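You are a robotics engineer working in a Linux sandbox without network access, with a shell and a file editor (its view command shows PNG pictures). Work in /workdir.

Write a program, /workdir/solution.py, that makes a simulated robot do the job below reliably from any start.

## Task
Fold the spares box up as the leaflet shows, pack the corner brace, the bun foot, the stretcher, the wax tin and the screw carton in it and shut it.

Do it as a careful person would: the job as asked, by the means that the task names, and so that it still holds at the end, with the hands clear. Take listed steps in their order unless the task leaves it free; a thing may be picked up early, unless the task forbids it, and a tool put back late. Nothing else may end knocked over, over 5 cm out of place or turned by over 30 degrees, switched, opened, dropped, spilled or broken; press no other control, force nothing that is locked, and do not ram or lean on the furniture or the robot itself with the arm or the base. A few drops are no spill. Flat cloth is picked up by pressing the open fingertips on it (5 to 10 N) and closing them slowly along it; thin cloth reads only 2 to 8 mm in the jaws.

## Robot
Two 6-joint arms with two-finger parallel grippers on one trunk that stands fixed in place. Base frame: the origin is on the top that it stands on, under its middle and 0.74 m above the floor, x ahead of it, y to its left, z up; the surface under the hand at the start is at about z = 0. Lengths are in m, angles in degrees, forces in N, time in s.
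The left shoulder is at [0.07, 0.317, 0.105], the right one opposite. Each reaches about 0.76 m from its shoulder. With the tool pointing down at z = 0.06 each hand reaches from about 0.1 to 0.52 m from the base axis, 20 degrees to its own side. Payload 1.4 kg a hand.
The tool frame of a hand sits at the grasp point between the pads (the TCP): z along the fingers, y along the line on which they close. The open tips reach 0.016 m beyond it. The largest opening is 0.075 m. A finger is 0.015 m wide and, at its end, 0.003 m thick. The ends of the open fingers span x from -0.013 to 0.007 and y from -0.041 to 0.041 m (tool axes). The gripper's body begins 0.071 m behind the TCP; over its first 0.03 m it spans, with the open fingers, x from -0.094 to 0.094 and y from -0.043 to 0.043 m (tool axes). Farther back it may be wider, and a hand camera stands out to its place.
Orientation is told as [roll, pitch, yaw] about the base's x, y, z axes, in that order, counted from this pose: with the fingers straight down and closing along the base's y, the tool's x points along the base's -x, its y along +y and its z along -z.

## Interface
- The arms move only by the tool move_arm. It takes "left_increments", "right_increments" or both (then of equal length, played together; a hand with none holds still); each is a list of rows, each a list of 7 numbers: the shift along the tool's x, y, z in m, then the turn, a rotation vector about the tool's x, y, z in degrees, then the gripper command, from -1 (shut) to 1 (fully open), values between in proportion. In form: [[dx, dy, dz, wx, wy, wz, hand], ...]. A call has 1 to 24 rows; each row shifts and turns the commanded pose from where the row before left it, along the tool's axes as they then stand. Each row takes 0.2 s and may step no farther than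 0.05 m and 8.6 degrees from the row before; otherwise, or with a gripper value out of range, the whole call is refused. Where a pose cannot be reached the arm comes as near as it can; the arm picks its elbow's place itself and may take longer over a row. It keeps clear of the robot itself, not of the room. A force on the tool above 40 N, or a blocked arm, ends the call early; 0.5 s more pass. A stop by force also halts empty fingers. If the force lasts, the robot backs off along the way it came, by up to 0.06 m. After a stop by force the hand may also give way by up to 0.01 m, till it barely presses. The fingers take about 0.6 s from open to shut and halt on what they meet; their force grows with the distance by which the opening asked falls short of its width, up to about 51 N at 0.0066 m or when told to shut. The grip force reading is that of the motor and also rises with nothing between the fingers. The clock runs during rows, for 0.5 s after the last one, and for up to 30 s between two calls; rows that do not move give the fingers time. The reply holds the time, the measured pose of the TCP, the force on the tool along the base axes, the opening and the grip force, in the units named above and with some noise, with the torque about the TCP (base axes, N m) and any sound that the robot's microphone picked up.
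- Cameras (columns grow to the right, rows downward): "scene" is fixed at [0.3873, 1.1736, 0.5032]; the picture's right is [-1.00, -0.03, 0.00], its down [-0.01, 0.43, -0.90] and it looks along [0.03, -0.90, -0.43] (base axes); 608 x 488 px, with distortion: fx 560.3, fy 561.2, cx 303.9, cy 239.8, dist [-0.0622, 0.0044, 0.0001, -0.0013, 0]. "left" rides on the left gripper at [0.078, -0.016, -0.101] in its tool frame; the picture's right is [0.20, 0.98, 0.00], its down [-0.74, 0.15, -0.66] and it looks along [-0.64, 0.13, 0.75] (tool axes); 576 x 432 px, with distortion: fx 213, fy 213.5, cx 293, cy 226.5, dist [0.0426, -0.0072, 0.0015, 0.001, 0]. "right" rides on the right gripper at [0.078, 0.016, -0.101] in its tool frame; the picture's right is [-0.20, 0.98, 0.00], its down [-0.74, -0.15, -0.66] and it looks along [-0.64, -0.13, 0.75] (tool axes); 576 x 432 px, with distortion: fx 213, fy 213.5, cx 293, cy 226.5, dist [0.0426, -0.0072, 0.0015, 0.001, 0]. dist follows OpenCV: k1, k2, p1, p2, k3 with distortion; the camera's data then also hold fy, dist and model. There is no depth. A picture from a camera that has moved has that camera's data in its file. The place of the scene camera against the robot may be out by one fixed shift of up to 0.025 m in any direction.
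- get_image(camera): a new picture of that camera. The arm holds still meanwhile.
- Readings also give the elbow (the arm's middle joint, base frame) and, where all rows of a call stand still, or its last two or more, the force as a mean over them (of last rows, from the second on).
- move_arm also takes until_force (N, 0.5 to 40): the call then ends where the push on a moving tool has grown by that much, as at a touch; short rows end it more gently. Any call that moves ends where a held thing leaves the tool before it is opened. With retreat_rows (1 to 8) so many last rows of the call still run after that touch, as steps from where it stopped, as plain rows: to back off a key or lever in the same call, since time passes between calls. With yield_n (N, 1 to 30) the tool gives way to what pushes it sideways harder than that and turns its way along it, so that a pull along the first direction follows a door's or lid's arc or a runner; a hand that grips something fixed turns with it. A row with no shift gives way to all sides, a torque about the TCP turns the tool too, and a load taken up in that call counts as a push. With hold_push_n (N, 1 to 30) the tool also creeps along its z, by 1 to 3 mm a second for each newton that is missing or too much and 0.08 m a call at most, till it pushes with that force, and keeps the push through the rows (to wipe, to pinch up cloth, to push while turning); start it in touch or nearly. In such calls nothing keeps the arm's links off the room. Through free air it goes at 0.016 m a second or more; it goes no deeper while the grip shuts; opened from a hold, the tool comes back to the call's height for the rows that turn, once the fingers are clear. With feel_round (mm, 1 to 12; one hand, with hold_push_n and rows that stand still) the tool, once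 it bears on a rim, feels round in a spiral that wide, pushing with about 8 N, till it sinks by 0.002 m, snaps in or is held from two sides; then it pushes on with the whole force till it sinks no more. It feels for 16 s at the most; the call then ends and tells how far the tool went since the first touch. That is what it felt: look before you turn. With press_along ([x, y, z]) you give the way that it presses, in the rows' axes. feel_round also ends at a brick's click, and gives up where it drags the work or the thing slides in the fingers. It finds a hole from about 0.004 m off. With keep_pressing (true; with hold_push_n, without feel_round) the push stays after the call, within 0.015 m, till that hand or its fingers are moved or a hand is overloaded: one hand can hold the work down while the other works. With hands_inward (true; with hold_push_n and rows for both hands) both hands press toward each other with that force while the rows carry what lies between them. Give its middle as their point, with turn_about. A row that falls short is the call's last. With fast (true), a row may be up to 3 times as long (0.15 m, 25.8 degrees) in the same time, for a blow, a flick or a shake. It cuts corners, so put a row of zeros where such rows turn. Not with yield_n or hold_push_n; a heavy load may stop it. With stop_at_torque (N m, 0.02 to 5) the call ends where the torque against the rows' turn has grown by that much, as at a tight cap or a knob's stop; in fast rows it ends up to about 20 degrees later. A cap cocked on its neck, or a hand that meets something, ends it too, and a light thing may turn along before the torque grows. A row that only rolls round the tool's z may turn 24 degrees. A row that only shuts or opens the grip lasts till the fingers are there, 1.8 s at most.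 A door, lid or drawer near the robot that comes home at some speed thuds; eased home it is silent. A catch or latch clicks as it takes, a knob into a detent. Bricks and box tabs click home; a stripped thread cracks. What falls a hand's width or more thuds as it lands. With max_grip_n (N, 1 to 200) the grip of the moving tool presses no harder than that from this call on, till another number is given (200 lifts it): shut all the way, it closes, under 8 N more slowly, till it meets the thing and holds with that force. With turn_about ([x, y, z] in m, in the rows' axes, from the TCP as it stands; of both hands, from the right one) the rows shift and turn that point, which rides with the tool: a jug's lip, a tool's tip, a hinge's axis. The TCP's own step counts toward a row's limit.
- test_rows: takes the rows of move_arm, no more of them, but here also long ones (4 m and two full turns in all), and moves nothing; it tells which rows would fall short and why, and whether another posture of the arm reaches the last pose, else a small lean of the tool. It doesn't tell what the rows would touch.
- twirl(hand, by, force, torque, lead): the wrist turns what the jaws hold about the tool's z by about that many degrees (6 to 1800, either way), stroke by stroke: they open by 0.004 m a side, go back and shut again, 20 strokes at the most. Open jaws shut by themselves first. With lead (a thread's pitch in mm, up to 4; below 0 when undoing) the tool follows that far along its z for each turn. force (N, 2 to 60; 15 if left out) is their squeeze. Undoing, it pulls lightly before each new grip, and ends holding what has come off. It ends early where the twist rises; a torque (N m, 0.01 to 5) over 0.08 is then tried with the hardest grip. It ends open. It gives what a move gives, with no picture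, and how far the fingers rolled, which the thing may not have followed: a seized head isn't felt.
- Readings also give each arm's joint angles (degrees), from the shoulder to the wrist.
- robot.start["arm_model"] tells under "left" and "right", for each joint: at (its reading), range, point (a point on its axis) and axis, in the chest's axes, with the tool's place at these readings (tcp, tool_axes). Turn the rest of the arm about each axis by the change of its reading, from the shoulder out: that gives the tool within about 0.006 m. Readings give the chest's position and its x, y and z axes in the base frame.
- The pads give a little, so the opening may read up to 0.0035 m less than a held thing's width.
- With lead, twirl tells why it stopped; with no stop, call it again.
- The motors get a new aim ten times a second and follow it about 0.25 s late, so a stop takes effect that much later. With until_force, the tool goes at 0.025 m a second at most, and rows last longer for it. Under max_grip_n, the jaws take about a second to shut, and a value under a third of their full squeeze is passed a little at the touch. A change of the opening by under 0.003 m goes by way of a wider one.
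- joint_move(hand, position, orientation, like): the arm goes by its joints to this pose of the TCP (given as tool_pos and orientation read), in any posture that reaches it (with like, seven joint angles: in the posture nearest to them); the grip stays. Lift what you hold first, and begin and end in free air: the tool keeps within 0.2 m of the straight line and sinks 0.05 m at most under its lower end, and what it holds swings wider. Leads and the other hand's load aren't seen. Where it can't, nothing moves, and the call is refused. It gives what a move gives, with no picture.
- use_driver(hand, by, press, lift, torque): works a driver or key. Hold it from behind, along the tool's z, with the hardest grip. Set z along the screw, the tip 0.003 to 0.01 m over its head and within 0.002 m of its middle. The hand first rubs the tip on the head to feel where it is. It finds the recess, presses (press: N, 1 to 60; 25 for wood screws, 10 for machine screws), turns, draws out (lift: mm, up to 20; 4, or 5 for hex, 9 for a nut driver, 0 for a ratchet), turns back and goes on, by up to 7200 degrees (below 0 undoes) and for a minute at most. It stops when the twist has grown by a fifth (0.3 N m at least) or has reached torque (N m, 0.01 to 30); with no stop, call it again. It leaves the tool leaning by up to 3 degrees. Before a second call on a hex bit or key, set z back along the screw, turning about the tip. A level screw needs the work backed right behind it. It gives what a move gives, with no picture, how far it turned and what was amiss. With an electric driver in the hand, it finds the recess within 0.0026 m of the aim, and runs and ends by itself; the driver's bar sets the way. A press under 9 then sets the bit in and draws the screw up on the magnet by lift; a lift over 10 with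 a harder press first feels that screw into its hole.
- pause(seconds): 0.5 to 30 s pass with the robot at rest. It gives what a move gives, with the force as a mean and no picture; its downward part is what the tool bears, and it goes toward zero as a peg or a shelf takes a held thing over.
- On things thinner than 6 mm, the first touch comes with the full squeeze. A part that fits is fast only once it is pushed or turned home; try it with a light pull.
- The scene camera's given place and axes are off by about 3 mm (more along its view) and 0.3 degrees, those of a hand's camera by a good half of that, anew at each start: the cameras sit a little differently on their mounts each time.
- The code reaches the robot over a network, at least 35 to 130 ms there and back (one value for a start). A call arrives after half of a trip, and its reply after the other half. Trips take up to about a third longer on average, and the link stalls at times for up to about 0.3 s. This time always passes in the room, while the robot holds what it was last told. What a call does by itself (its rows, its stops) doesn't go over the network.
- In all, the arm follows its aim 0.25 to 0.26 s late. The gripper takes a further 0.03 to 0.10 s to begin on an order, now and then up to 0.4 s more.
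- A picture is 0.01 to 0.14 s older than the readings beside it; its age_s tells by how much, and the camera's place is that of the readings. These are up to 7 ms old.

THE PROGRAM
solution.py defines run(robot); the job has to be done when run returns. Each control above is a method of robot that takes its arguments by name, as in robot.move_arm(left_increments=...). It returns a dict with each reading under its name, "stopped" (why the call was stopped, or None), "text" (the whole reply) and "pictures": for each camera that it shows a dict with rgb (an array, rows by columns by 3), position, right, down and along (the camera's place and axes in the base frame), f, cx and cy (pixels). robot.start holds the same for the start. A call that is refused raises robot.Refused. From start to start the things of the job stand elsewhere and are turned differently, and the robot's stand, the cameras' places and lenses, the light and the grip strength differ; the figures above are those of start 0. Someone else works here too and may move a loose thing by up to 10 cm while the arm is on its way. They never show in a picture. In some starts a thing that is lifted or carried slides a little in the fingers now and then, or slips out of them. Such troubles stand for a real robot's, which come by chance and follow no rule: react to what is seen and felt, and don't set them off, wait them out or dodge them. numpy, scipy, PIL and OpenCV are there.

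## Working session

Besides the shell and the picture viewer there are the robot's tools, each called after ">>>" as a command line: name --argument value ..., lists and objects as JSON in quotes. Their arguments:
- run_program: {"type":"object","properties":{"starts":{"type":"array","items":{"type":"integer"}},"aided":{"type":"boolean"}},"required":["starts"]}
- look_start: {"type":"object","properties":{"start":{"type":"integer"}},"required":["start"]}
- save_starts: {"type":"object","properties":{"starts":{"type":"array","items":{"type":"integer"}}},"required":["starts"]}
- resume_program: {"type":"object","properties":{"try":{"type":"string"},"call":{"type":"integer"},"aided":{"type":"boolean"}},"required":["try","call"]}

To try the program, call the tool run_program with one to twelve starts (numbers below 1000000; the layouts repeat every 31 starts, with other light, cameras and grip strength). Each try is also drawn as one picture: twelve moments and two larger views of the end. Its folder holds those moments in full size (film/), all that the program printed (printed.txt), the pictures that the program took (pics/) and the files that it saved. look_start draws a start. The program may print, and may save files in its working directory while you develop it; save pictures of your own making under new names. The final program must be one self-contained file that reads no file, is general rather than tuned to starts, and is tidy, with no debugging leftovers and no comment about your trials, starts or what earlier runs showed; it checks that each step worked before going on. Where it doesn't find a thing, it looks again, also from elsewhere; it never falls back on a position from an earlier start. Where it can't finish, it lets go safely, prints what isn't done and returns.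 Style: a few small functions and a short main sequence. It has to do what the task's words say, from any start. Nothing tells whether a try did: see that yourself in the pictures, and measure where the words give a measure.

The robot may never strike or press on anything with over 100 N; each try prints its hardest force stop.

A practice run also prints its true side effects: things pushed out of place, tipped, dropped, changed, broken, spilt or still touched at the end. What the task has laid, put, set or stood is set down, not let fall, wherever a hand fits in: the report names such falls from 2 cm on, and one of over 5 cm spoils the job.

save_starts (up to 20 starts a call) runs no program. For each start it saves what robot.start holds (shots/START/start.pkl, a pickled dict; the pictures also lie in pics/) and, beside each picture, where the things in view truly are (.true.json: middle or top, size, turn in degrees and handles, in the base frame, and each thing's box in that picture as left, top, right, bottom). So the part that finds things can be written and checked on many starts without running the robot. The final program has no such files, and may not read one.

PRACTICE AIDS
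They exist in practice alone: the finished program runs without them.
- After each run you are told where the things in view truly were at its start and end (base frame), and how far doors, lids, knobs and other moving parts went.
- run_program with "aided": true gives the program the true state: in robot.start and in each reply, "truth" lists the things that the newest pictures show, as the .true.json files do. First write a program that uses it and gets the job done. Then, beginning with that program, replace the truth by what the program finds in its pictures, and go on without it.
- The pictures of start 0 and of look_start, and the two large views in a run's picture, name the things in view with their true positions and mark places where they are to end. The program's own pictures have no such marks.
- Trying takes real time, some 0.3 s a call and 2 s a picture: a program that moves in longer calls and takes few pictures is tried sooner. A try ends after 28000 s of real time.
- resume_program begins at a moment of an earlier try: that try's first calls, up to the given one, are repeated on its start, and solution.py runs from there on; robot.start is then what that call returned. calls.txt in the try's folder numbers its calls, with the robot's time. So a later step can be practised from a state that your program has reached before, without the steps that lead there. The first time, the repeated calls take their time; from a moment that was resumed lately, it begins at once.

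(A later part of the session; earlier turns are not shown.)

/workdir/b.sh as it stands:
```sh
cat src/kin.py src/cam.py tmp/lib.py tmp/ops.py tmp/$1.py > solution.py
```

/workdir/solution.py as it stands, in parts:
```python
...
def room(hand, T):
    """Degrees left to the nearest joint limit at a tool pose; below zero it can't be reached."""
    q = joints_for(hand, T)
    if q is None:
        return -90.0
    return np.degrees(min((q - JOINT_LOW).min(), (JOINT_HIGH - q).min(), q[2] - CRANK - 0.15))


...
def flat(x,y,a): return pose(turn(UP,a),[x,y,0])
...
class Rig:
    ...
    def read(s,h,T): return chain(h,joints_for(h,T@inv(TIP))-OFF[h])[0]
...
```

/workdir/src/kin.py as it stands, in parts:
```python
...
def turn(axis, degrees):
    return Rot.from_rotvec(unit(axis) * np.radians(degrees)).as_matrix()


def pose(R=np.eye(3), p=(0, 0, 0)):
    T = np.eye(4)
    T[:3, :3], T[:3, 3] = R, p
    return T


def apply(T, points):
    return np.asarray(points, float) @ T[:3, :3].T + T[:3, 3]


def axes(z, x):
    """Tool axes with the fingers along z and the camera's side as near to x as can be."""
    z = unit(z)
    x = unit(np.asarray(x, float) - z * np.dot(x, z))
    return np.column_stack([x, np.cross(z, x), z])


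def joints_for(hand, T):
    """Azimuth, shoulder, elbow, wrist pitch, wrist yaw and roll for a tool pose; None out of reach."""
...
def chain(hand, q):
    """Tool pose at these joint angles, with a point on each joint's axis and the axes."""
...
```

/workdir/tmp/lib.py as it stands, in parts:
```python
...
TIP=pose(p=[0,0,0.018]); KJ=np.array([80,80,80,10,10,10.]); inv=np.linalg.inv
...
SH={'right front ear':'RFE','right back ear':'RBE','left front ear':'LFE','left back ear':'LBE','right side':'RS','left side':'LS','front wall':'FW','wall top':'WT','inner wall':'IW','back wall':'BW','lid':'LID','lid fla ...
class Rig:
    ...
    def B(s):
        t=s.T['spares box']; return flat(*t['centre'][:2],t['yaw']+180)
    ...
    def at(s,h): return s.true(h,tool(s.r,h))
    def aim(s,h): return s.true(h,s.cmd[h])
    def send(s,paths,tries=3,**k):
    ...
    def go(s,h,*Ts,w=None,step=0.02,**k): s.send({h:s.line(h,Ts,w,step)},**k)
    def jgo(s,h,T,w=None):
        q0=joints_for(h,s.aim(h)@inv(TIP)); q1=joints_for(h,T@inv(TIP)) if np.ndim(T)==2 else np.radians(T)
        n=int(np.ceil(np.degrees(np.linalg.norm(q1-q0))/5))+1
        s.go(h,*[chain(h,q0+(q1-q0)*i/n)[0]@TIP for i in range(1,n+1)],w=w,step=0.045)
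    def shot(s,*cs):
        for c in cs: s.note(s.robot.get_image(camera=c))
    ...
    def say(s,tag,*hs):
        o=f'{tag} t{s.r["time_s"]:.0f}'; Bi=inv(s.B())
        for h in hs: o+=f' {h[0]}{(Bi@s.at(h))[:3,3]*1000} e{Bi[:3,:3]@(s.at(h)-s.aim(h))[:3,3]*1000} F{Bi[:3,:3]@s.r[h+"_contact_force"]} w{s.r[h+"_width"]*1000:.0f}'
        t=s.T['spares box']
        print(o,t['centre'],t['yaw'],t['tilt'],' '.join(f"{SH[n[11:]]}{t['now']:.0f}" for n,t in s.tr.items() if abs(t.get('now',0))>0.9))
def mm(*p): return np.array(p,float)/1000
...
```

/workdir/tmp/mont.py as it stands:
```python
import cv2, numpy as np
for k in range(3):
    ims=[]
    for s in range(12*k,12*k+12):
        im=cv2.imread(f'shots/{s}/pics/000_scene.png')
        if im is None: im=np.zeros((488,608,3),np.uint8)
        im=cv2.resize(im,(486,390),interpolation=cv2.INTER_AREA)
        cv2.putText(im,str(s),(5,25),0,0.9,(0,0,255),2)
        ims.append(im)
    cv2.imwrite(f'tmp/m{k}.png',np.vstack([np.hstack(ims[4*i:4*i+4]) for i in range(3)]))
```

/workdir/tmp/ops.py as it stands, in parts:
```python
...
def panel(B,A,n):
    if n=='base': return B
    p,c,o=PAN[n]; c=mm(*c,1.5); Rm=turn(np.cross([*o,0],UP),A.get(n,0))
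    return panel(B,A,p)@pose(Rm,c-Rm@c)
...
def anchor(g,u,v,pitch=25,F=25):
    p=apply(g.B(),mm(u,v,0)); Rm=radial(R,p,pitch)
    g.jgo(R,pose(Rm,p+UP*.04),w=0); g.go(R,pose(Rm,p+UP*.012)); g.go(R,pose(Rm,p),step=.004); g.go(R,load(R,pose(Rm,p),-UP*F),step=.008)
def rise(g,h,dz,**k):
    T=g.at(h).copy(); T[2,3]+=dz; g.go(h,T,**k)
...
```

View /workdir/start0/pics/000_scene.png

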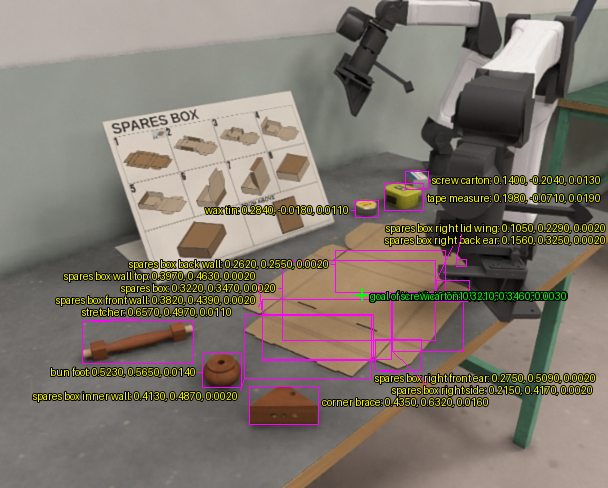

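```bash
cd /workdir && ls runs && ls runs/024_start0 runs/024_start0/pics runs/025_start0/pics runs/025_start0/film && cat runs/025_start0/printed.txt && cat runs/027_start0/printed.txt && cat shots/0/pics/*scene.true.json | head -150
```

```text
003_start0
004_start0
005_start0
005_start12
005_start24
005_start5
006_start0
006_start12
007_start0
008_start0
009_start0
010_start0
011_start0
012_start0
013_start0
014_start0
015_start0
016_start0
017_start0
018_start0
019_start0
020_start0
021_start0
022_start0
023_start0
024_start0
025_start0
026_start0
027_start0
runs/024_start0:
calls.txt
film
film.png
log.pkl
pics
printed.txt
solution.py

runs/024_start0/pics:
150_left.json
150_left.png
151_scene.json
151_scene.png
161_right.json
161_right.png
185_scene.json
185_scene.png
195_left.json
195_left.png
224_scene.json
224_scene.png
225_left.json
225_left.png
226_right.json
226_right.png
241_scene.json
241_scene.png
242_left.json
242_left.png
247_left.json
247_left.png
248_scene.json
248_scene.png
250_left.json
250_left.png
251_scene.json
251_scene.png
253_left.json
253_left.png
254_scene.json
254_scene.png
256_left.json
256_left.png
257_scene.json
257_scene.png
261_scene.json
261_scene.png
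262_left.json
262_left.png

runs/025_start0/film:
00_236s.png
01_250s.png
02_280s.png
03_297s.png
04_314s.png
05_334s.png
06_374s.png
07_394s.png
08_408s.png
09_412s.png
10_421s.png
11_421s.png

runs/025_start0/pics:
225_left.json
225_left.png
239_left.json
239_left.png
240_scene.json
240_scene.png
243_left.json
243_left.png
244_scene.json
244_scene.png
248_left.json
248_left.png
249_scene.json
249_scene.png
252_scene.json
252_scene.png
253_left.json
253_left.png
(0, 90) t396 l[  1.8 142.6  31. ] e[ 5.2 17.6  5.8] F[1.7 3.3 2.8] w2 [0.312, 0.28, 0.002] 140.0 0 IW83 WT8 RFE75 LFE68
(25, 80) t398 l[  0.7 131.9  47. ] e[18.1 50.6 17.1] F[-0.1  6.6  0.2] w2 [0.312, 0.279, 0.004] 140.0 2 IW84 WT9 FW12 RFE75 LFE68 BW2
(60, 50) t400 l[  1.3 107.6  75.1] e[19.2 53.1 24. ] F[2.2 6.1 1.5] w2 [0.312, 0.28, 0.003] 140.0 1 IW56 WT4 FW51 RFE77 LFE74
(90, 20) t402 l[ 0.8 71.3 84.2] e[18.6 46.4 24.4] F[1.  4.7 4.8] w2 [0.312, 0.28, 0.002] 140.0 0 IW21 WT-2 FW92 RFE94 LFE94
(90, 20) t404 l[ 0.8 71.3 84.1] e[18.6 46.4 24.3] F[1.2 4.4 5.8] w2 [0.312, 0.28, 0.002] 140.0 0 IW21 WT-2 FW92 RFE94 LFE94
(90, 30) t406 l[-7.7 28.2 66.2] e[ 7.6 18.2  6.9] F[0.5 2.2 1.5] w45 [0.312, 0.28, 0.002] 140.0 0 IW66 WT5 FW90 RFE94 RS75
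(90, 60) t408 l[-8.8 22.3 63.1] e[13.  32.5 13.5] F[0.4 1.8 5.1] w45 [0.312, 0.28, 0.002] 140.0 0 IW68 WT6 FW92 RFE98 RS76
(90, 90) t410 l[-9.  24.  59.4] e[14.7 30.1 22.7] F[-0.2 -0.8 14. ] w45 [0.312, 0.279, 0.002] 140.0 0 IW75 WT6 FW92 RFE99 RS76
(90, 120) t412 l[-8.7 24.2 51.9] e[12.7 12.9 31.8] F[-1.2 -6.1 20.7] w45 [0.312, 0.28, 0.002] 140.0 0 IW82 WT6 FW92 RFE99 RS78
(90, 140) t414 l[-8.3 41.8 49.5] e[  7.9 -15.9  31.3] F[ -1.2 -12.5  25.8] w0 [0.312, 0.28, 0.002] 140.0 0 IW91 WT6 FW89 RFE95 RS79 LFE97
(90, 165) t416 l[-8.5 63.  25.1] e[  1.3 -26.8  -9.9] F[ 0.7 -9.5  2.3] w0 [0.317, 0.283, 0.002] 139.0 0 IW132 WT13 FW90 RFE90 LFE90 RS87
(90, 182) t418 l[-8.1 70.5 23.8] e[ -2.2 -42.9 -32.4] F[  1.3 -10.7  -0.1] w0 [0.321, 0.287, 0.002] 139.0 0 LID1 IW130 FW90 WT28 RFE90 LFE90 RS88 BW-2
(90, 170) t420 l[-6.5 60.4 28.9] e[-3.   1.2  1. ] F[-0.8 -0.3  2.1] w0 [0.321, 0.287, 0.002] 139.0 0 IW123 WT20 FW88 RFE90 RS88 BW-1
free t421 [0.321, 0.287, 0.002] 139.0 0 IW73 WT11 FW52 RFE78
(0, 90) t396 l[  0.7 143.2  34.7] e[ 4.2 16.8  8.5] F[-0.2  1.7  3.4] w2 [0.312, 0.28, 0.002] 140.0 0 IW84 WT6 RFE75 LFE68
(25, 80) t398 l[  0.3 130.6  46.5] e[17.  48.5 16.6] F[0.2 6.7 1.4] w2 [0.312, 0.28, 0.003] 140.0 1 IW86 WT8 FW11 RFE75 LFE68
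(60, 50) t400 l[ -0.2 116.   77.3] e[18.3 58.6 26.3] F[0.7 7.2 1.6] w2 [0.312, 0.279, 0.008] 140.0 5 IW70 WT8 FW31 RFE75 BW4 LFE68 LBE75
(90, 25) t402 l[ 0.  79.8 86.6] e[14.5 44.2 24. ] F[0.6 3.9 4.9] w2 [0.312, 0.28, 0.002] 140.0 0 IW33 FW80 RFE86 LFE86
(90, 50) t404 l[-5.2 33.9 69. ] e[ 3.3 14.2  3.7] F[0.5 1.4 0.1] w45 [0.312, 0.28, 0.002] 140.0 0 IW74 WT6 FW78 RFE86 RS73 LFE86
(90, 80) t406 l[-7.1 14.1 62.7] e[13.1 19.2 14.2] F[0.3 0.6 7.7] w45 [0.312, 0.28, 0.002] 140.0 0 IW73 WT7 FW94 RFE108 RS76 LFE111
(90, 110) t408 l[-8.3 15.8 55.3] e[16.8  1.5 36.2] F[ 0.4 -5.4 25. ] w44 [0.312, 0.28, 0.002] 140.0 0 IW77 WT7 FW94 RFE108 RS77 LFE112
(90, 130) t410 l[-7.2 26.  52.5] e[  5.1 -29.7  34.4] F[-1.5 -8.6 25.2] w29 [0.312, 0.28, 0.002] 140.0 0 IW82 WT7 FW94 RFE109 RS78 LFE113
(90, 120) t412 l[-6.6 40.  53.4] e[  0.  -18.1  20.9] F[-1.3 -4.7 15. ] w0 [0.312, 0.28, 0.002] 140.0 0 IW83 WT8 FW94 RFE109 LFE113 RS79
(90, 80) t414 l[-6.8 33.7 57.9] e[4.8 8.3 2. ] F[0.2 1.2 1.4] w0 [0.312, 0.28, 0.002] 140.0 0 IW82 WT8 FW91 RFE92 RS79 LFE92
(90, 80) t416 l[-10.3  52.8  62.3] e[ 0.7 -2.   8.3] F[-0.6 -0.7  4.6] w54 [0.312, 0.28, 0.002] 140.0 0 IW93 WT8 FW66 RFE83 LFE83 RS78
(90, 110) t418 l[-9.7 92.4 36.5] e[ 7.9 29.9 14.2] F[0.4 2.3 5.1] w45 [0.312, 0.28, 0.002] 140.0 0 IW114 FW20 WT9 RFE74 LFE76
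(90, 135) t420 l[-9.4 85.1 25.1] e[ 4.9 23.2  9.3] F[0.4 1.8 4.1] w30 [0.312, 0.28, 0.002] 140.0 0 IW147 FW29 WT10 RFE90 LFE90
(90, 160) t422 l[-8.  80.6 21.3] e[-0.6 11.6  6.1] F[-1.8 -1.1  2. ] w18 [0.312, 0.28, 0.002] 140.0 0 IW154 FW31 WT8 RFE90 LFE90
(90, 180) t424 l[-4.5 75.9 17.6] e[-0.7  3.5  2.4] F[-0.2  0.7  0.3] w0 [0.312, 0.28, 0.002] 140.0 0 FW36 IW86 WT2 RFE76 LFE76
(90, 180) t426 l[-16.7  62.1   0.2] e[3.3 6.3 4.9] F[-0.2  0.4  2.6] w0 [0.312, 0.28, 0.002] 140.0 0 FW36 RFE76 IW86 WT2 RS77 LFE76
(90, 180) t428 l[-2.2 77.6 20.2] e[-2.2  1.2 -0.5] F[0.4 0.2 0.6] w0 [0.312, 0.28, 0.002] 140.0 0 FW36 IW86 WT2 RFE76 LFE76
free t430 [0.312, 0.28, 0.002] 140.0 0 IW80 FW36 RFE76 LFE76
{"time_s": 0.0, "things": [{"name": "spares box", "centre": [0.322, 0.347, 0.002], "size": [0.203, 0.168, 0.003], "yaw": 147.0, "tilt": 0, "foot_top_z": [0.0, 0.003], "box": [282, 260, 435, 340]}, {"name": "corner brace", "centre": [0.435, 0.632, 0.016], "size": [0.084, 0.036, 0.031], "yaw": -178.0, "tilt": 0, "foot_top_z": [0.0, 0.031], "box": [249, 386, 318, 424]}, {"name": "spares box inside", "top": [0.321, 0.346, 0.003], "size": [0.176, 0.131], "yaw": 147.0}, {"name": "bun foot", "centre": [0.523, 0.565, 0.014], "size": [0.052, 0.052, 0.028], "yaw": -6.0, "tilt": 0, "foot_top_z": [0.0, 0.028], "box": [202, 353, 241, 387]}, {"name": "stretcher", "centre": [0.657, 0.497, 0.011], "size": [0.16, 0.021, 0.021], "yaw": -155.0, "tilt": 0, "foot_top_z": [0.0, 0.021], "box": [82, 321, 193, 363]}, {"name": "wax tin", "centre": [0.284, -0.018, 0.011], "size": [0.052, 0.052, 0.021], "yaw": -149.0, "tilt": 0, "foot_top_z": [0.0, 0.021], "box": [355, 200, 378, 217]}, {"name": "screw carton", "centre": [0.14, -0.204, 0.013], "size": [0.062, 0.04, 0.026], "yaw": -78.0, "tilt": 0, "foot_top_z": [0.0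, 0.026], "box": [405, 171, 428, 189]}, {"name": "spares box right front ear", "centre": [0.275, 0.509, 0.002], "handles": [[0.291, 0.525, 0.002]], "moves": "turns", "axis": [0.84, -0.55, 0.0], "pivot": [0.259, 0.485, 0.002], "now": -0.0, "shut_open": [90.0, 0.0], "box": [375, 339, 421, 370]}, {"name": "spares box right side", "centre": [0.215, 0.417, 0.002], "moves": "turns", "axis": [0.55, 0.84, 0.0], "pivot": [0.237, 0.403, 0.002], "now": 0.0, "shut_open": [90.0, 0.0], "box": [392, 292, 463, 351]}, {"name": "spares box right back ear", "centre": [0.156, 0.325, 0.002], "handles": [[0.147, 0.305, 0.002]], "moves": "turns", "axis": [-0.84, 0.55, 0.0], "pivot": [0.171, 0.35, 0.002], "now": 0.0, "shut_open": [90.0, 0.0], "box": [436, 280, 469, 301]}, {"name": "tape measure", "centre": [0.198, -0.071, 0.019], "size": [0.08, 0.066, 0.038], "yaw": -49.0, "tilt": 0, "foot_top_z": [0.0, 0.038], "box": [384, 183, 423, 210]}, {"name": "spares box front wall", "centre": [0.382, 0.439, 0.002], "moves": "turns", "axis": [0.84, -0.55, 0.0], "pivot": [0.368, 0.418, 0.002], "now": -0.0, "shut_open": [90.0, 0.0], "box": [262, 299, 391, 359]}, {"name": "spares box wall top", "centre": [0.397, 0.463, 0.002], "moves": "turns", "axis": [0.84, -0.55, 0.0], "pivot": [0.396, 0.46, 0.002], "now": -0.0, "shut_open": [90.0, 0.0], "box": [262, 314, 373, 360]}, {"name": "spares box inner wall", "centre": [0.413, 0.487, 0.002], "handles": [[0.422, 0.501, 0.002]], "moves": "turns", "axis": [0.84, -0.55, 0.0], "pivot": [0.399, 0.466, 0.002], "now": -0.0, "shut_open": [90.0, 0.0], "box": [244, 315, 371, 378]}, {"name": "spares box back wall", "centre": [0.262, 0.255, 0.002], "moves": "turns", "axis": [-0.84, 0.55, 0.0], "pivot": [0.276, 0.277, 0.002], "now": -0.0, "shut_open": [90.0, 0.0], "box": [335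, 250, 445, 292]}, {"name": "spares box right lid wing", "centre": [0.105, 0.229, 0.002], "handles": [[0.086, 0.227, 0.002]], "moves": "turns", "axis": [0.55, 0.84, 0.0], "pivot": [0.123, 0.221, 0.002], "now": 0.0, "shut_open": [90.0, 0.0], "box": [456, 259, 466, 266]}]}
```

```bash
cd /workdir && cat mont.py && python3 mont.py tmp/a.png 3 1.0 runs/025_start0/pics/{239_left,240_scene,243_left,244_scene,248_left,249_scene}.png
```

```text
import sys,cv2,numpy as np,glob,os
# usage: mont.py out cols scale files...
out,cols,sc=sys.argv[1],int(sys.argv[2]),float(sys.argv[3])
ims=[]
for f in sys.argv[4:]:
    im=cv2.imread(f)
    if im.shape[0]==432: im=im[::-1,::-1].copy()
    c=np.zeros((488,608,3),np.uint8); im=im[:488,:608]; c[:im.shape[0],:im.shape[1]]=im
    c=cv2.resize(c,None,fx=sc,fy=sc,interpolation=cv2.INTER_AREA if sc<1 else cv2.INTER_CUBIC)
    cv2.putText(c,os.path.basename(f)[:-4],(3,14),0,0.5,(0,255,255),1); ims.append(c)
while len(ims)%cols: ims.append(ims[0]*0)
cv2.imwrite(out,np.vstack([np.hstack(ims[i:i+cols]) for i in range(0,len(ims),cols)]))
```

View /workdir/tmp/a.png

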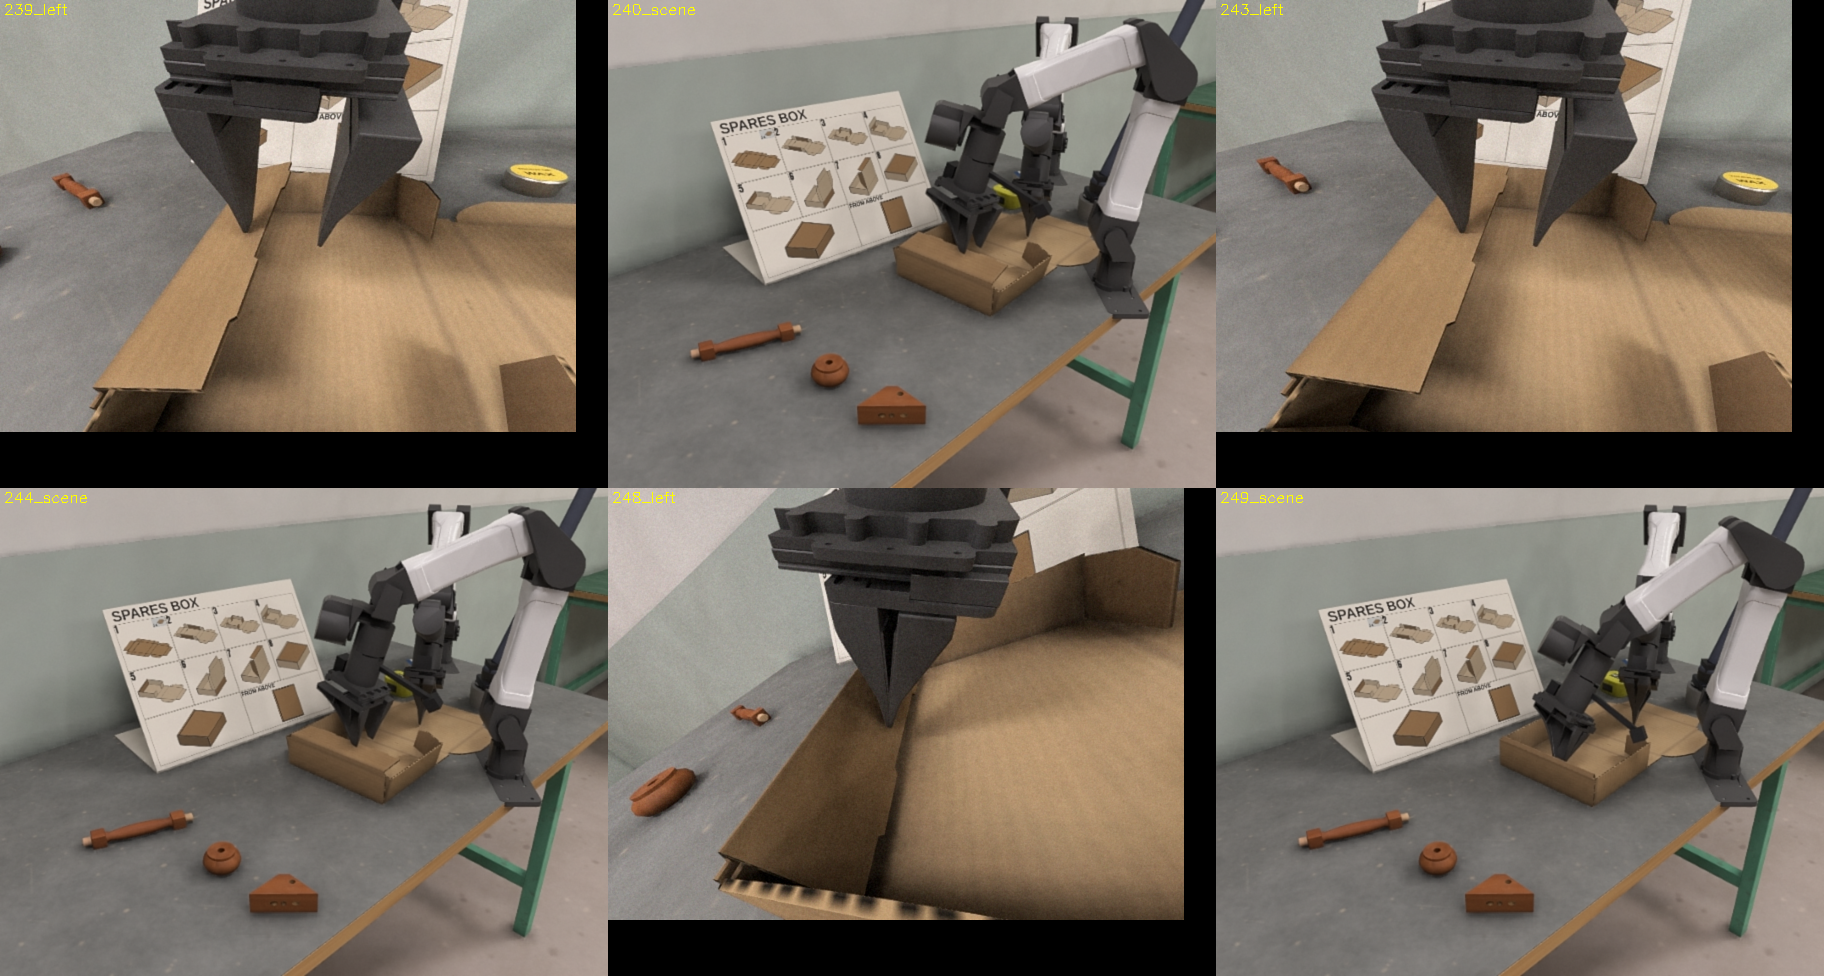

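```bash
cd /workdir && cat > tmp/exp6.py <<'EOF'
class Two:
  """two-finger moves in the box's v-z plane, by the outer tip"""
  def __init__(s,g,h=L,u=0,tilt=-15):
    s.g,s.h,s.u=g,h,u; s.B=g.B(); s.S=axes([0,0,-1],[-1,0,0])@turn([0,1,0],tilt); s.last=None
  def H(s,v,z,phi,w,Bv=0,Bz=0,Av=0,Az=0,M=0,sq=0):
    Q=s.B[:3,:3]; Rm=Q@turn([1,0,0],-phi)@s.S; T=pose(Rm,apply(s.B,mm(s.u,v,z))-Rm[:,1]*w/2000)
    q=joints_for(s.h,T@inv(TIP)); _,p,a=chain(s.h,q)
    tq=np.cross(a,apply(T,mm(0,w/2,0))-p)@(Q@[0,Bv,Bz])+np.cross(a,apply(T,mm(0,-w/2,0))-p)@(Q@[0,Av,Az])+a@(Q@[M,0,0])
    return chain(s.h,q+tq/KJ)[0]@TIP,max(0,w-sq)/1000
  def to(s,*k,n=7,hold=0):
    k=np.array([*k]+[0]*(10-len(k)),float); a=k if s.last is None else s.last
    p=[s.H(*x) for x in np.linspace(a,k,n+1)[1:]]; s.g.send({s.h:p+p[-1:]*hold},max_grip_n=200); s.last=k
    g=s.g; T=inv(g.B())@g.at(s.h); w=g.r[s.h+'_width']; t=g.T['spares box']
    print(k[:4],'B',apply(T,[0,w/2,0])*1000,'A',apply(T,[0,-w/2,0])[1:]*1000,'F',s.B[:3,:3].T@g.r[s.h+'_contact_force'],f"w{w*1000:.0f} g{g.r[s.h+'_finger_force']:.0f}",t['centre'][:2],t['tilt'],' '.join(f"{SH[n[11:]]}{t['now']:.0f}" for n,t in sorted(g.tr.items()) if abs(t.get('now',0))>0.9))
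def tip(a,t,r): t1=np.interp(t,[0,135,180],[0,12,70]); return apply(panel(np.eye(4),{'front wall':a,'wall top':t1,'inner wall':t-t1},'inner wall'),mm(0,141.8+r,0))[1:]*1000
def wall(a,r): return apply(panel(np.eye(4),{'front wall':a},'front wall'),mm(0,84.2+r,0))[1:]*1000
def lift(g):
    t=Two(g); g.go(L,t.H(*tip(0,90,26),0,3)[0],w=.07)
    t.to(*tip(0,90,26),0,0,-3,0,0,0,.2); t.to(*tip(25,80,26),-15,0,-7,-4,0,0,.3); t.to(*tip(60,50,26),-20,0,-8,-4,0,0,.1); t.to(*tip(90,20,26),-20,0,-7,-3,hold=10)
    t.to(*tip(55,50,26),-15,0); g.go(L,g.aim(L),w=.04); rise(g,L,.04); g.say('free')
def lock(g):
    t=Two(g); g.jgo(L,t.H(150,90,45,75)[0],w=.075); t.last=np.array([150,90,45,75,0,0,0,0,0,0])
    t.to(135,36,50,75); t.to(*wall(50,42),50,75); t.to(*wall(70,42),50,75,-5,1); t.to(*wall(88,42),50,75,-7,0); t.to(*wall(88,42),50,62,-7,0); g.shot('left','scene')
    t.to(*wall(88,42),35,52,-7,0,0,-4); t.to(*wall(88,42),22,45,-6,0,0,-12); t.to(*wall(90,42),15,42,-4,0,2,-22,hold=15); g.shot('left','scene')
    t.to(86,40,0,36,-4,-1,4,-16); t.to(86,30,0,26,-4,-3,4,-8); t.to(86,20,0,16,-4,-3,4,-4); g.shot('left'); t.to(86,18,0,9,-4,-2,4,-2,0,9,hold=6); t.to(86,18,0,9,-4,-8,4,-8,0,9,hold=6); g.shot('left')
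    t.to(86,18,0,9,0,0,0,0,0,9); g.go(L,g.aim(L),w=.04); rise(g,L,.07); g.say('free')
def run(robot):
    g=Rig(robot); g.shot('left')
    anchor(g,0,-200,30); lift(g); lock(g); g.shot('scene','left')
EOF
sh b.sh exp6; cat tmp/fake.py
```

```text
exec(open('solution.py').read())
import json,os,io,contextlib
class Fake:
    def __init__(s):
        s.start=pickle.load(open('runs/005_start0/log.pkl','rb'))[0]; s.T={h:tool(s.start,h) for h in FOOT}; s.r=dict(s.start); s.r['text']='time_s'; del s.r['pictures']
    def move_arm(s,**k):
        for h in FOOT:
            for r in k.get(h+'_increments',[]): s.T[h]=s.T[h]@pose(Rot.from_rotvec(r[3:6],degrees=True).as_matrix(),r[:3])
            s.r[h+'_width']=0.06; s.r[h+'_tool_pos']=s.T[h][:3,3]; s.r[h+'_orientation']=Rot.from_matrix(s.T[h][:3,:3]@DOWN).as_euler('xyz',degrees=True)
        return dict(s.r)
    def pause(s,**k): return s.r
    def get_image(s,camera): return {}
f=Fake(); os.chdir('tmp')
with contextlib.redirect_stdout(io.StringIO()): run(f)
print('dry run ok')
```

>>> resume_program --try "024_start0" --call 181 --aided true

```text
start 0: the program crashed; ended at 408 s after 13 calls; force stops 0; side effects: spares lid is still touched; picture: runs/028_start0/film.png
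truly, at the start (base frame, m): spares box middle [0.322, 0.347, 0.002], turned 147.0 degrees; corner brace middle [0.435, 0.632, 0.016], turned -178.0 degrees; spares box inside top [0.321, 0.346, 0.003], turned 147.0 degrees; bun foot middle [0.523, 0.565, 0.014], turned -6.0 degrees; stretcher middle [0.657, 0.497, 0.011], turned -155.0 degrees; wax tin middle [0.284, -0.018, 0.011], turned -149.0 degrees; screw carton middle [0.14, -0.204, 0.013], turned -78.0 degrees; spares box right front ear middle [0.275, 0.509, 0.002], turned to -0.0 degrees (shut 90.0, open 0.0); spares box right side middle [0.215, 0.417, 0.002], turned to 0.0 degrees (shut 90.0, open 0.0); spares box right back ear middle [0.156, 0.325, 0.002], turned to 0.0 degrees (shut 90.0, open 0.0); tape measure middle [0.198, -0.071, 0.019], turned -49.0 degrees; spares box front wall middle [0.382, 0.439, 0.002], turned to -0.0 degrees (shut 90.0, open 0.0); spares box wall top middle [0.397, 0.463, 0.002], turned to -0.0 degrees (shut 90.0, open 0.0); spares box inner wall middle [0.413, 0.487, 0.002], turned to -0.0 degrees (shut 90.0, open 0.0); spares box back wall middle [0.262, 0.255, 0.002], turned to -0.0 degrees (shut 90.0, open 0.0); spares box right lid wing middle [0.105, 0.229, 0.002], turned to 0.0 degrees (shut 90.0, open 0.0)
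truly, at the end (base frame, m): spares box middle [0.312, 0.28, 0.002], turned 140.0 degrees; corner brace middle [0.435, 0.632, 0.016], turned -178.0 degrees; bun foot middle [0.523, 0.565, 0.014], turned -6.0 degrees; stretcher middle [0.657, 0.497, 0.011], turned -155.0 degrees; wax tin middle [0.288, -0.029, 0.011], turned -141.0 degrees; screw carton middle [0.14, -0.204, 0.013], turned -78.0 degrees; spares box lid middle [0.173, 0.116, 0.001], turned to 0.1 degrees (shut 90.0, open 0.0); spares box inner wall middle [0.392, 0.374, 0.067], turned to 48.0 degrees (shut 90.0, open 0.0); spares box wall top middle [0.392, 0.374, 0.039], turned to 1.5 degrees (shut 90.0, open 0.0); spares box back wall middle [0.241, 0.196, 0.002], turned to -0.1 degrees (shut 90.0, open 0.0); spares box lid flap middle [0.109, 0.04, 0.002], turned to 0.2 degrees (shut 90.0, open 0.0); spares box left lid wing middle [0.26, 0.038, 0.002], turned to 0.3 degrees (shut 90.0, open 0.0); spares box front wall middle [0.379, 0.358, 0.019], turned to 44.0 degrees (shut 90.0, open 0.0); spares box right front ear middle [0.307, 0.399, 0.034], turned to 76.0 degrees (shut 90.0, open 0.0); spares box right lid wing middle [0.082, 0.189, 0.002], turned to 0.3 degrees (shut 90.0, open 0.0); spares box left front ear middle [0.432, 0.293, 0.035], turned to 75.8 degrees (shut 90.0, open 0.0)
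truly, parts that move: spares box right front ear turns from 90 (shut) to 0 (open) degrees: -0 at the start, -0 to 87.8 on the way, 76 at the end; spares box right side turns from 90 (shut) to 0 (open) degrees: 0 at the start, 0 to 0 on the way, 0 at the end; spares box right back ear turns from 90 (shut) to 0 (open) degrees: 0 at the start, 0 to 0 on the way, 0 at the end; spares box front wall turns from 90 (shut) to 0 (open) degrees: -0 at the start, -0.2 to 84.7 on the way, 44 at the end; spares box wall top turns from 90 (shut) to 0 (open) degrees: -0 at the start, -0.7 to 8.7 on the way, 1.5 at the end; spares box inner wall turns from 90 (shut) to 0 (open) degrees: -0 at the start, -0 to 83.7 on the way, 48 at the end; spares box back wall turns from 90 (shut) to 0 (open) degrees: -0 at the start, -0.1 to 1.3 on the way, -0.1 at the end; spares box right lid wing turns from 90 (shut) to 0 (open) degrees: 0 at the start, 0 to 0.3 on the way, 0.3 at the end
[143.2  28.4   0.    0. ] B [  1.1 144.1  32.1] A [142.   32.1] F [0.5 1.3 1.8] w2 g51 [0.312, 0.28] 0 IW83 LFE68 RFE75 WT8
[130.7  52.1 -15.    0. ] B [  0.7 132.3  47.1] A [130.3  46.6] F [1.1 9.1 1.4] w2 g51 [0.312, 0.28] 1 BW1 FW11 IW84 LFE68 RFE75 WT9
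[105.1  76.6 -20.    0. ] B [  0.5 107.6  73.9] A [105.7  73.2] F [2.2 6.4 3.2] w2 g51 [0.312, 0.28] 0 FW52 IW55 LFE74 RFE77 WT4
[ 76.5  84.  -20.    0. ] B [ 0.4 78.1 85.2] A [76.1 84.4] F [0.1 3.6 5.4] w2 g51 [0.312, 0.28] 0 FW85 IW28 LFE88 RFE88
[111.5  74.5 -15.    0. ] B [  0.2 116.1  75.4] A [114.2  74.8] F [-0.3  0.  -0.3] w2 g51 [0.312, 0.28] 0 FW51 IW54 LFE76 RFE76 WT2
free t408 [0.312, 0.28, 0.002] 140.0 0 IW48 WT2 FW44 RFE76 LFE76
Traceback (most recent call last):
  File "solution.py", line 302, in run
    anchor(g,0,-200,30); lift(g); lock(g); g.shot('scene','left')
                                  ~~~~^^^
  File "solution.py", line 295, in lock
    t=Two(g); g.jgo(L,t.H(150,90,45,75)[0],w=.075); t.last=np.array([150,90,45,75,0,0,0,0,0,0])
                      ~~~^^^^^^^^^^^^^^
  File "solution.py", line 280, in H
    q=joints_for(s.h,T@inv(TIP)); _,p,a=chain(s.h,q)
                                        ~~~~~^^^^^^^
  File "solution.py", line 69, in chain
    out = np.array([np.cos(q[0]), np.sin(q[0]), 0])
                           ~^^^
TypeError: 'NoneType' object is not subscriptable
```

```bash
cd /workdir && cat tmp/lay2.py && python3 tmp/lay2.py | head -40; ls tmp
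```

```text
exec(open('src/kin.py').read())
import pickle
def flat(x,y,a): return pose(turn(UP,a),[x,y,0])
HALF=[(0,-336),(80,-336),(91,-293),(97,-293),(97,-286.5),(139,-270),(139,-187),(126,-163),(113,-147),(100,-141),(103.7,-141.5),(141,-141.5),(151,-121),(151,-81),(152.7,-80),(152.7,80),(151,81),(151,121),(141,141.5),(103.7,141.5),(98.5,142),(96,192.5),(72,192.5),(70,196),(42,196),(40,192.5),(0,192.5)]
L=pickle.load(open('tmp/layouts.pkl','rb')); ims=[]
for s,T in L.items():
    t=T['leaflet']; Lf=flat(*t['centre'][:2],t['yaw']); F=np.linalg.inv(flat(.06,.3,t['yaw']+90))
    im=np.full((330,230,3),255,np.uint8); px=lambda P:np.int32((apply(F,P)[:,:2]*[1,-1])*230+[40,170])
    for n,t in T.items():
        if 'size' in t and 'box' not in n:
            cv2.polylines(im,[px(apply(flat(*t['centre'][:2],t['yaw']),np.array([[1,1,0],[1,-1,0],[-1,-1,0],[-1,1,0]])*t['size']/2))],True,(0,160,0) if 'tape' in n else (0,0,200))
    t=T['spares box']; O=np.array(HALF+[(-a,b) for a,b in HALF[::-1]])/1000; B=flat(*t['centre'][:2],t['yaw']+180)
    cv2.polylines(im,[px(apply(B,np.c_[O,0*O[:,0]]))],True,(200,0,0))
    for c,r in [((0,0,0),.045),((.06,.3,0),.04),((.06,-.3,0),.04)]: cv2.circle(im,tuple(px(np.array([c]))[0].tolist()),int(r*230),(0,0,0))
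    cv2.putText(im,str(s),(5,20),0,.6,(0,0,0)); ims.append(im)
    b=F@B; print(s,'leaf edge u,v',((F@Lf)[:2,3]*1000-[96,0]).round(),'box',(b[:2,3]*1000).round(),round(np.degrees(np.arctan2(b[1,0],b[0,0]))),'corr',round(T['leaflet']['yaw']+180),end=' |\n'[s%2+1])
ims+=[ims[0]*0]
cv2.imwrite('tmp/a.png',np.vstack([np.hstack(ims[8*i:8*i+8]) for i in range(4)]))
0 leaf edge u,v [390. 272.] box [133. 231.] 17 corr 40|1 leaf edge u,v [398. 152.] box [126. 180.] 16 corr 42
2 leaf edge u,v [375. 158.] box [ 40. 184.] 31 corr 28|3 leaf edge u,v [458. 119.] box [167. 138.] -14 corr 46
4 leaf edge u,v [377. 338.] box [108. 237.] 26 corr 37|5 leaf edge u,v [452. 190.] box [176. 193.] -15 corr 45
6 leaf edge u,v [459.  78.] box [133. 182.] 13 corr 48|7 leaf edge u,v [450. 113.] box [198. 101.] 2 corr 45
8 leaf edge u,v [361. 347.] box [136. 213.] -18 corr 38|9 leaf edge u,v [395. 154.] box [167. 170.] 15 corr 43
10 leaf edge u,v [389. 148.] box [191. 222.] -1 corr 46|11 leaf edge u,v [402. 122.] box [126. 176.] 18 corr 49
12 leaf edge u,v [449. 124.] box [204. 117.] -3 corr 48|13 leaf edge u,v [410. 239.] box [201. 223.] -34 corr 48
14 leaf edge u,v [396.  94.] box [177. 132.] 9 corr 48|15 leaf edge u,v [431. 196.] box [156. 234.] 17 corr 47
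16 leaf edge u,v [329. 314.] box [124. 238.] 14 corr 32|17 leaf edge u,v [437. 187.] box [119. 243.] -17 corr 45
18 leaf edge u,v [442. 127.] box [193. 138.] 1 corr 43|19 leaf edge u,v [409. 224.] box [152. 275.] -5 corr 40
20 leaf edge u,v [439. 207.] box [127. 198.] 11 corr 48|21 leaf edge u,v [412. 114.] box [176. 112.] -3 corr 46
22 leaf edge u,v [411. 146.] box [210. 206.] -24 corr 55|23 leaf edge u,v [427. 132.] box [220. 192.] -36 corr 48
24 leaf edge u,v [415. 172.] box [201. 173.] -23 corr 52|25 leaf edge u,v [441.  95.] box [170. 212.] 26 corr 59
26 leaf edge u,v [423. 222.] box [186. 247.] -35 corr 48|27 leaf edge u,v [412. 153.] box [186. 181.] -25 corr 52
28 leaf edge u,v [417. 313.] box [166. 251.] -1 corr 41|29 leaf edge u,v [423. 191.] box [129. 183.] 16 corr 47
30 leaf edge u,v [397. 285.] box [ 99. 203.] -30 corr 42|a.png
blank.png
exp1.py
exp2.py
exp3.py
exp4.py
exp5.py
exp6.py
fake.py
fit0.py
fit1.py
fit2.py
geo.py
grip.py
k.py
lay.py
lay2.py
layouts.pkl
leaf.py
lib.py
log.pkl
m0.png
m1.png
m2.png
mont.py
ops.py
selfc.py
t.py
```

View /workdir/tmp/a.png

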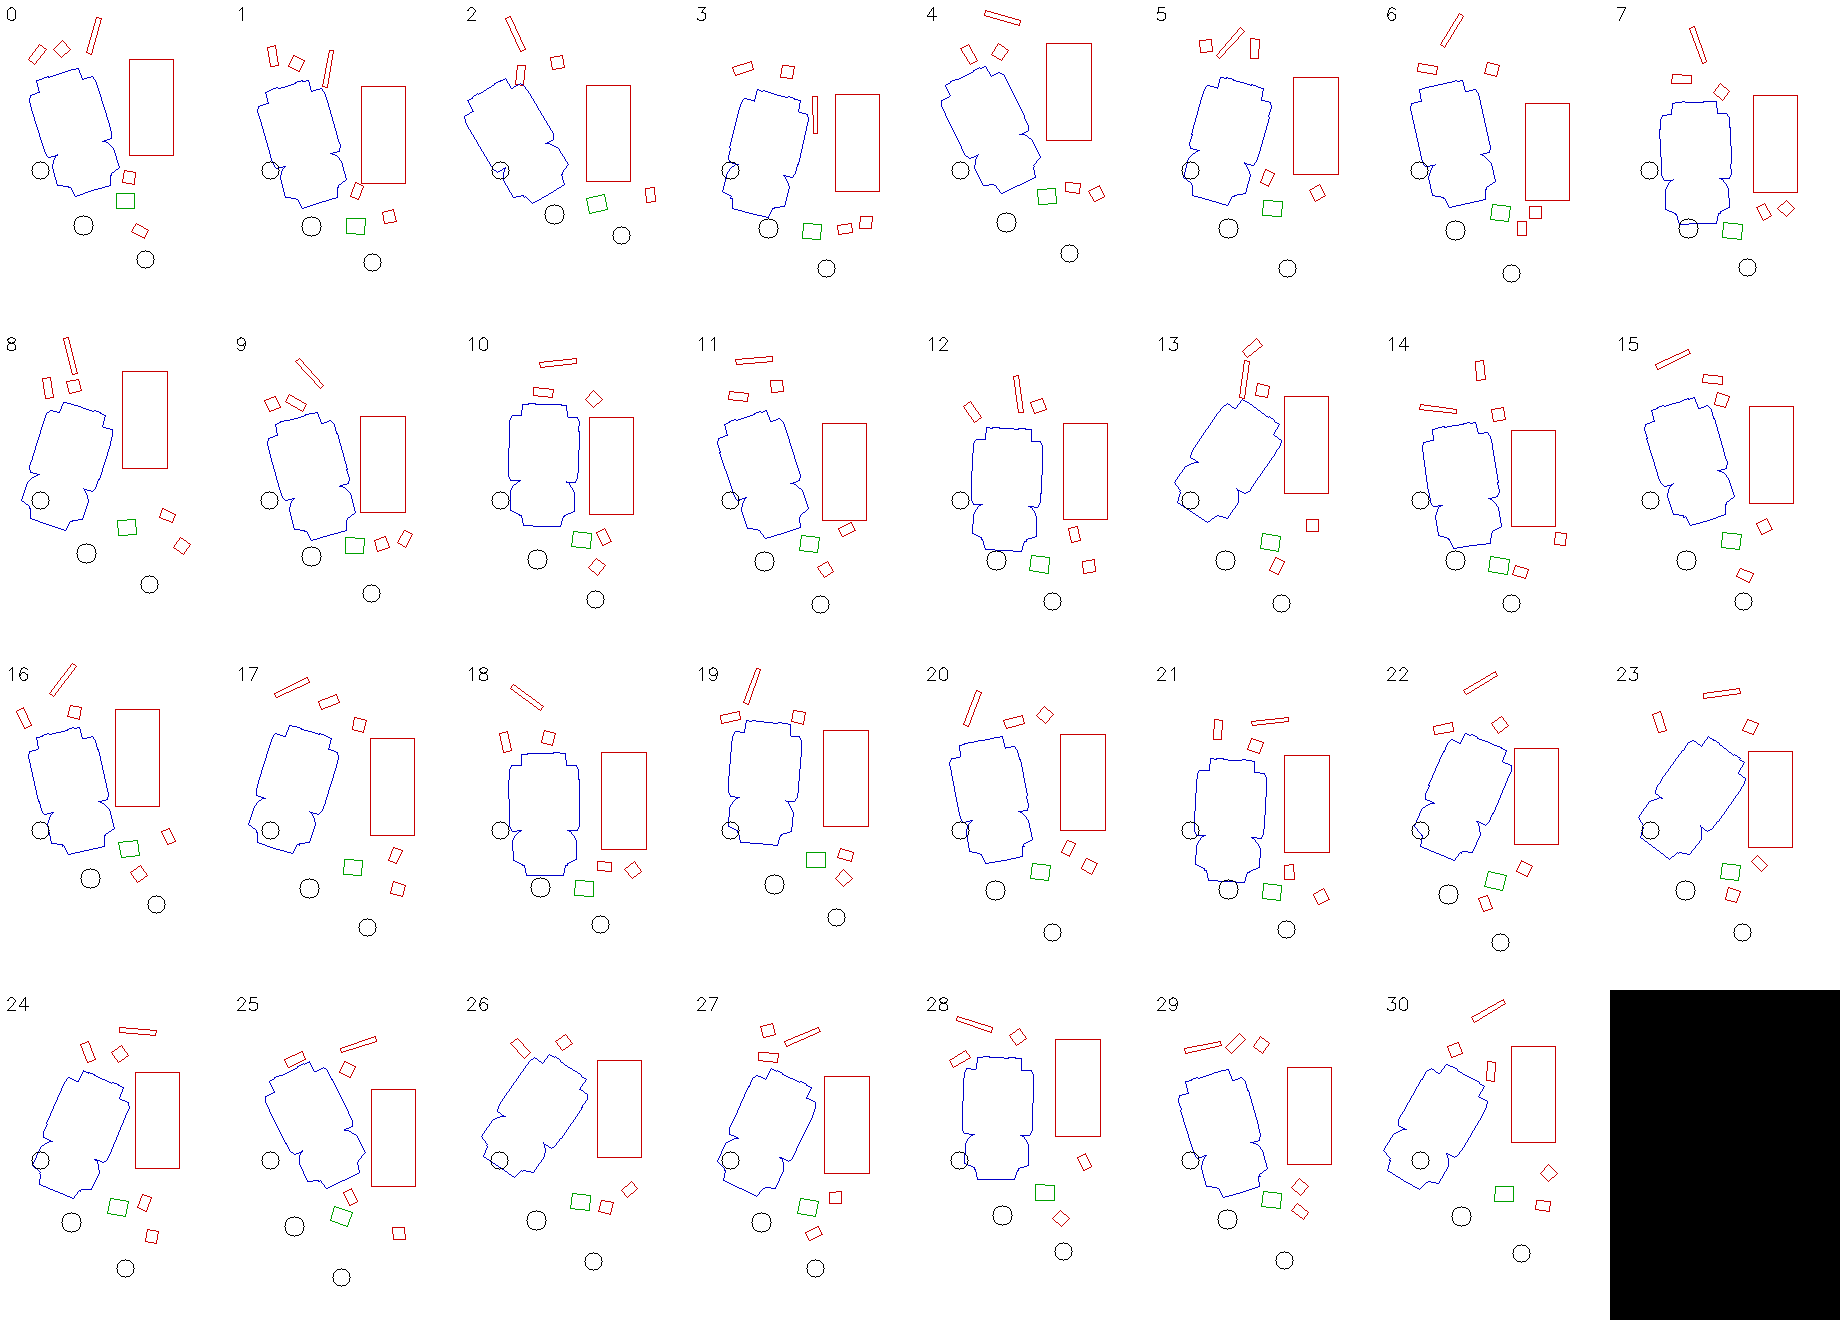

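```bash
cd /workdir && cat > tmp/t.py <<'EOF'
exec(open('solution.py').read())
for name,B in [('now',flat(.312,.28,320)),('far',flat(.35,.32,320)),('rot',flat(.312,.30,335))]:
  print(name,(inv(B)@[.06,.3,0,1])[:2]*1000)
  for a in (45,88):
   for tilt in (-60,-45,-30,-15,0,15,30):
    o=[]
    for phi in range(0,71,10):
        Rm=B[:3,:3]@turn([1,0,0],-phi)@axes([0,0,-1],[-1,0,0])@turn([0,1,0],tilt)
        T=pose(Rm,apply(B,mm(-20,*wall(a,42)))-Rm[:,1]*.03); o.append(round(room(L,T@inv(TIP))))
    print(a,tilt,o,(B[:3,:3].T@Rm[:,2]))
EOF
python3 tmp/t.py
```

```text
now [-205.9 -146.7]
45 -60 [30, 28, 26, 25, 15, 3, -9, -21] [ 0.9 -0.5 -0.2]
45 -45 [41, 43, 32, 20, 7, -5, -18, -30] [ 0.7 -0.7 -0.2]
45 -30 [48, 36, 24, 12, 0, -13, -26, -40] [ 0.5 -0.8 -0.3]
45 -15 [39, 28, 16, 4, -8, -22, -36, -56] [ 0.3 -0.9 -0.3]
45 0 [28, 18, 7, -4, -17, -31, -51, -90] [ 0.  -0.9 -0.3]
45 15 [17, 8, -2, -13, -25, -40, -90, -90] [-0.3 -0.9 -0.3]
45 30 [5, -3, -12, -22, -33, -90, -90, -90] [-0.5 -0.8 -0.3]
88 -60 [30, 28, 26, 24, 16, 5, -7, -18] [ 0.9 -0.5 -0.2]
88 -45 [37, 43, 32, 20, 9, -3, -14, -26] [ 0.7 -0.7 -0.2]
88 -30 [45, 35, 24, 13, 1, -10, -22, -34] [ 0.5 -0.8 -0.3]
88 -15 [36, 26, 16, 5, -6, -18, -30, -43] [ 0.3 -0.9 -0.3]
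88 0 [26, 17, 7, -3, -14, -26, -38, -53] [ 0.  -0.9 -0.3]
88 15 [15, 7, -2, -11, -22, -33, -46, -90] [-0.3 -0.9 -0.3]
88 30 [3, -3, -11, -20, -29, -40, -54, -90] [-0.5 -0.8 -0.3]
far [-209.3 -201.7]
45 -60 [30, 28, 26, 21, 7, -7, -21, -34] [ 0.9 -0.5 -0.2]
45 -45 [46, 40, 26, 12, -2, -17, -33, -54] [ 0.7 -0.7 -0.2]
45 -30 [45, 31, 18, 4, -11, -29, -90, -90] [ 0.5 -0.8 -0.3]
45 -15 [36, 23, 9, -5, -22, -90, -90, -90] [ 0.3 -0.9 -0.3]
45 0 [25, 13, 0, -16, -90, -90, -90, -90] [ 0.  -0.9 -0.3]
45 15 [14, 2, -11, -28, -90, -90, -90, -90] [-0.3 -0.9 -0.3]
45 30 [0, -10, -23, -90, -90, -90, -90, -90] [-0.5 -0.8 -0.3]
88 -60 [30, 28, 26, 22, 9, -4, -16, -29] [ 0.9 -0.5 -0.2]
88 -45 [46, 39, 27, 14, 1, -13, -26, -40] [ 0.7 -0.7 -0.2]
88 -30 [43, 31, 19, 6, -8, -22, -38, -90] [ 0.5 -0.8 -0.3]
88 -15 [34, 22, 10, -3, -17, -33, -90, -90] [ 0.3 -0.9 -0.3]
88 0 [24, 13, 1, -12, -27, -90, -90, -90] [ 0.  -0.9 -0.3]
88 15 [13, 2, -9, -22, -41, -90, -90, -90] [-0.3 -0.9 -0.3]
88 30 [0, -9, -19, -32, -90, -90, -90, -90] [-0.5 -0.8 -0.3]
rot [-228.4 -106.5]
45 -60 [24, 30, 26, 24, 21, 17, 4, -9] [ 0.9 -0.5 -0.2]
45 -45 [33, 42, 40, 30, 18, 5, -7, -20] [ 0.7 -0.7 -0.2]
45 -30 [44, 41, 31, 20, 8, -4, -17, -29] [ 0.5 -0.8 -0.3]
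45 -15 [41, 31, 21, 10, -1, -13, -26, -39] [ 0.3 -0.9 -0.3]
45 0 [29, 20, 11, 0, -11, -23, -35, -51] [-0.  -0.9 -0.3]
45 15 [17, 9, 0, -9, -20, -32, -46, -90] [-0.3 -0.9 -0.3]
45 30 [3, -3, -11, -19, -29, -40, -90, -90] [-0.5 -0.8 -0.3]
88 -60 [21, 28, 27, 24, 21, 19, 7, -6] [ 0.9 -0.5 -0.2]
88 -45 [31, 38, 40, 30, 19, 8, -4, -16] [ 0.7 -0.7 -0.2]
88 -30 [41, 40, 30, 20, 10, -2, -13, -25] [ 0.5 -0.8 -0.3]
88 -15 [38, 30, 21, 11, 0, -11, -22, -33] [ 0.3 -0.9 -0.3]
88 0 [27, 19, 10, 1, -9, -19, -30, -42] [-0.  -0.9 -0.3]
88 15 [14, 8, 0, -9, -18, -28, -38, -50] [-0.3 -0.9 -0.3]
88 30 [2, -4, -11, -18, -26, -35, -45, -57] [-0.5 -0.8 -0.3]
```

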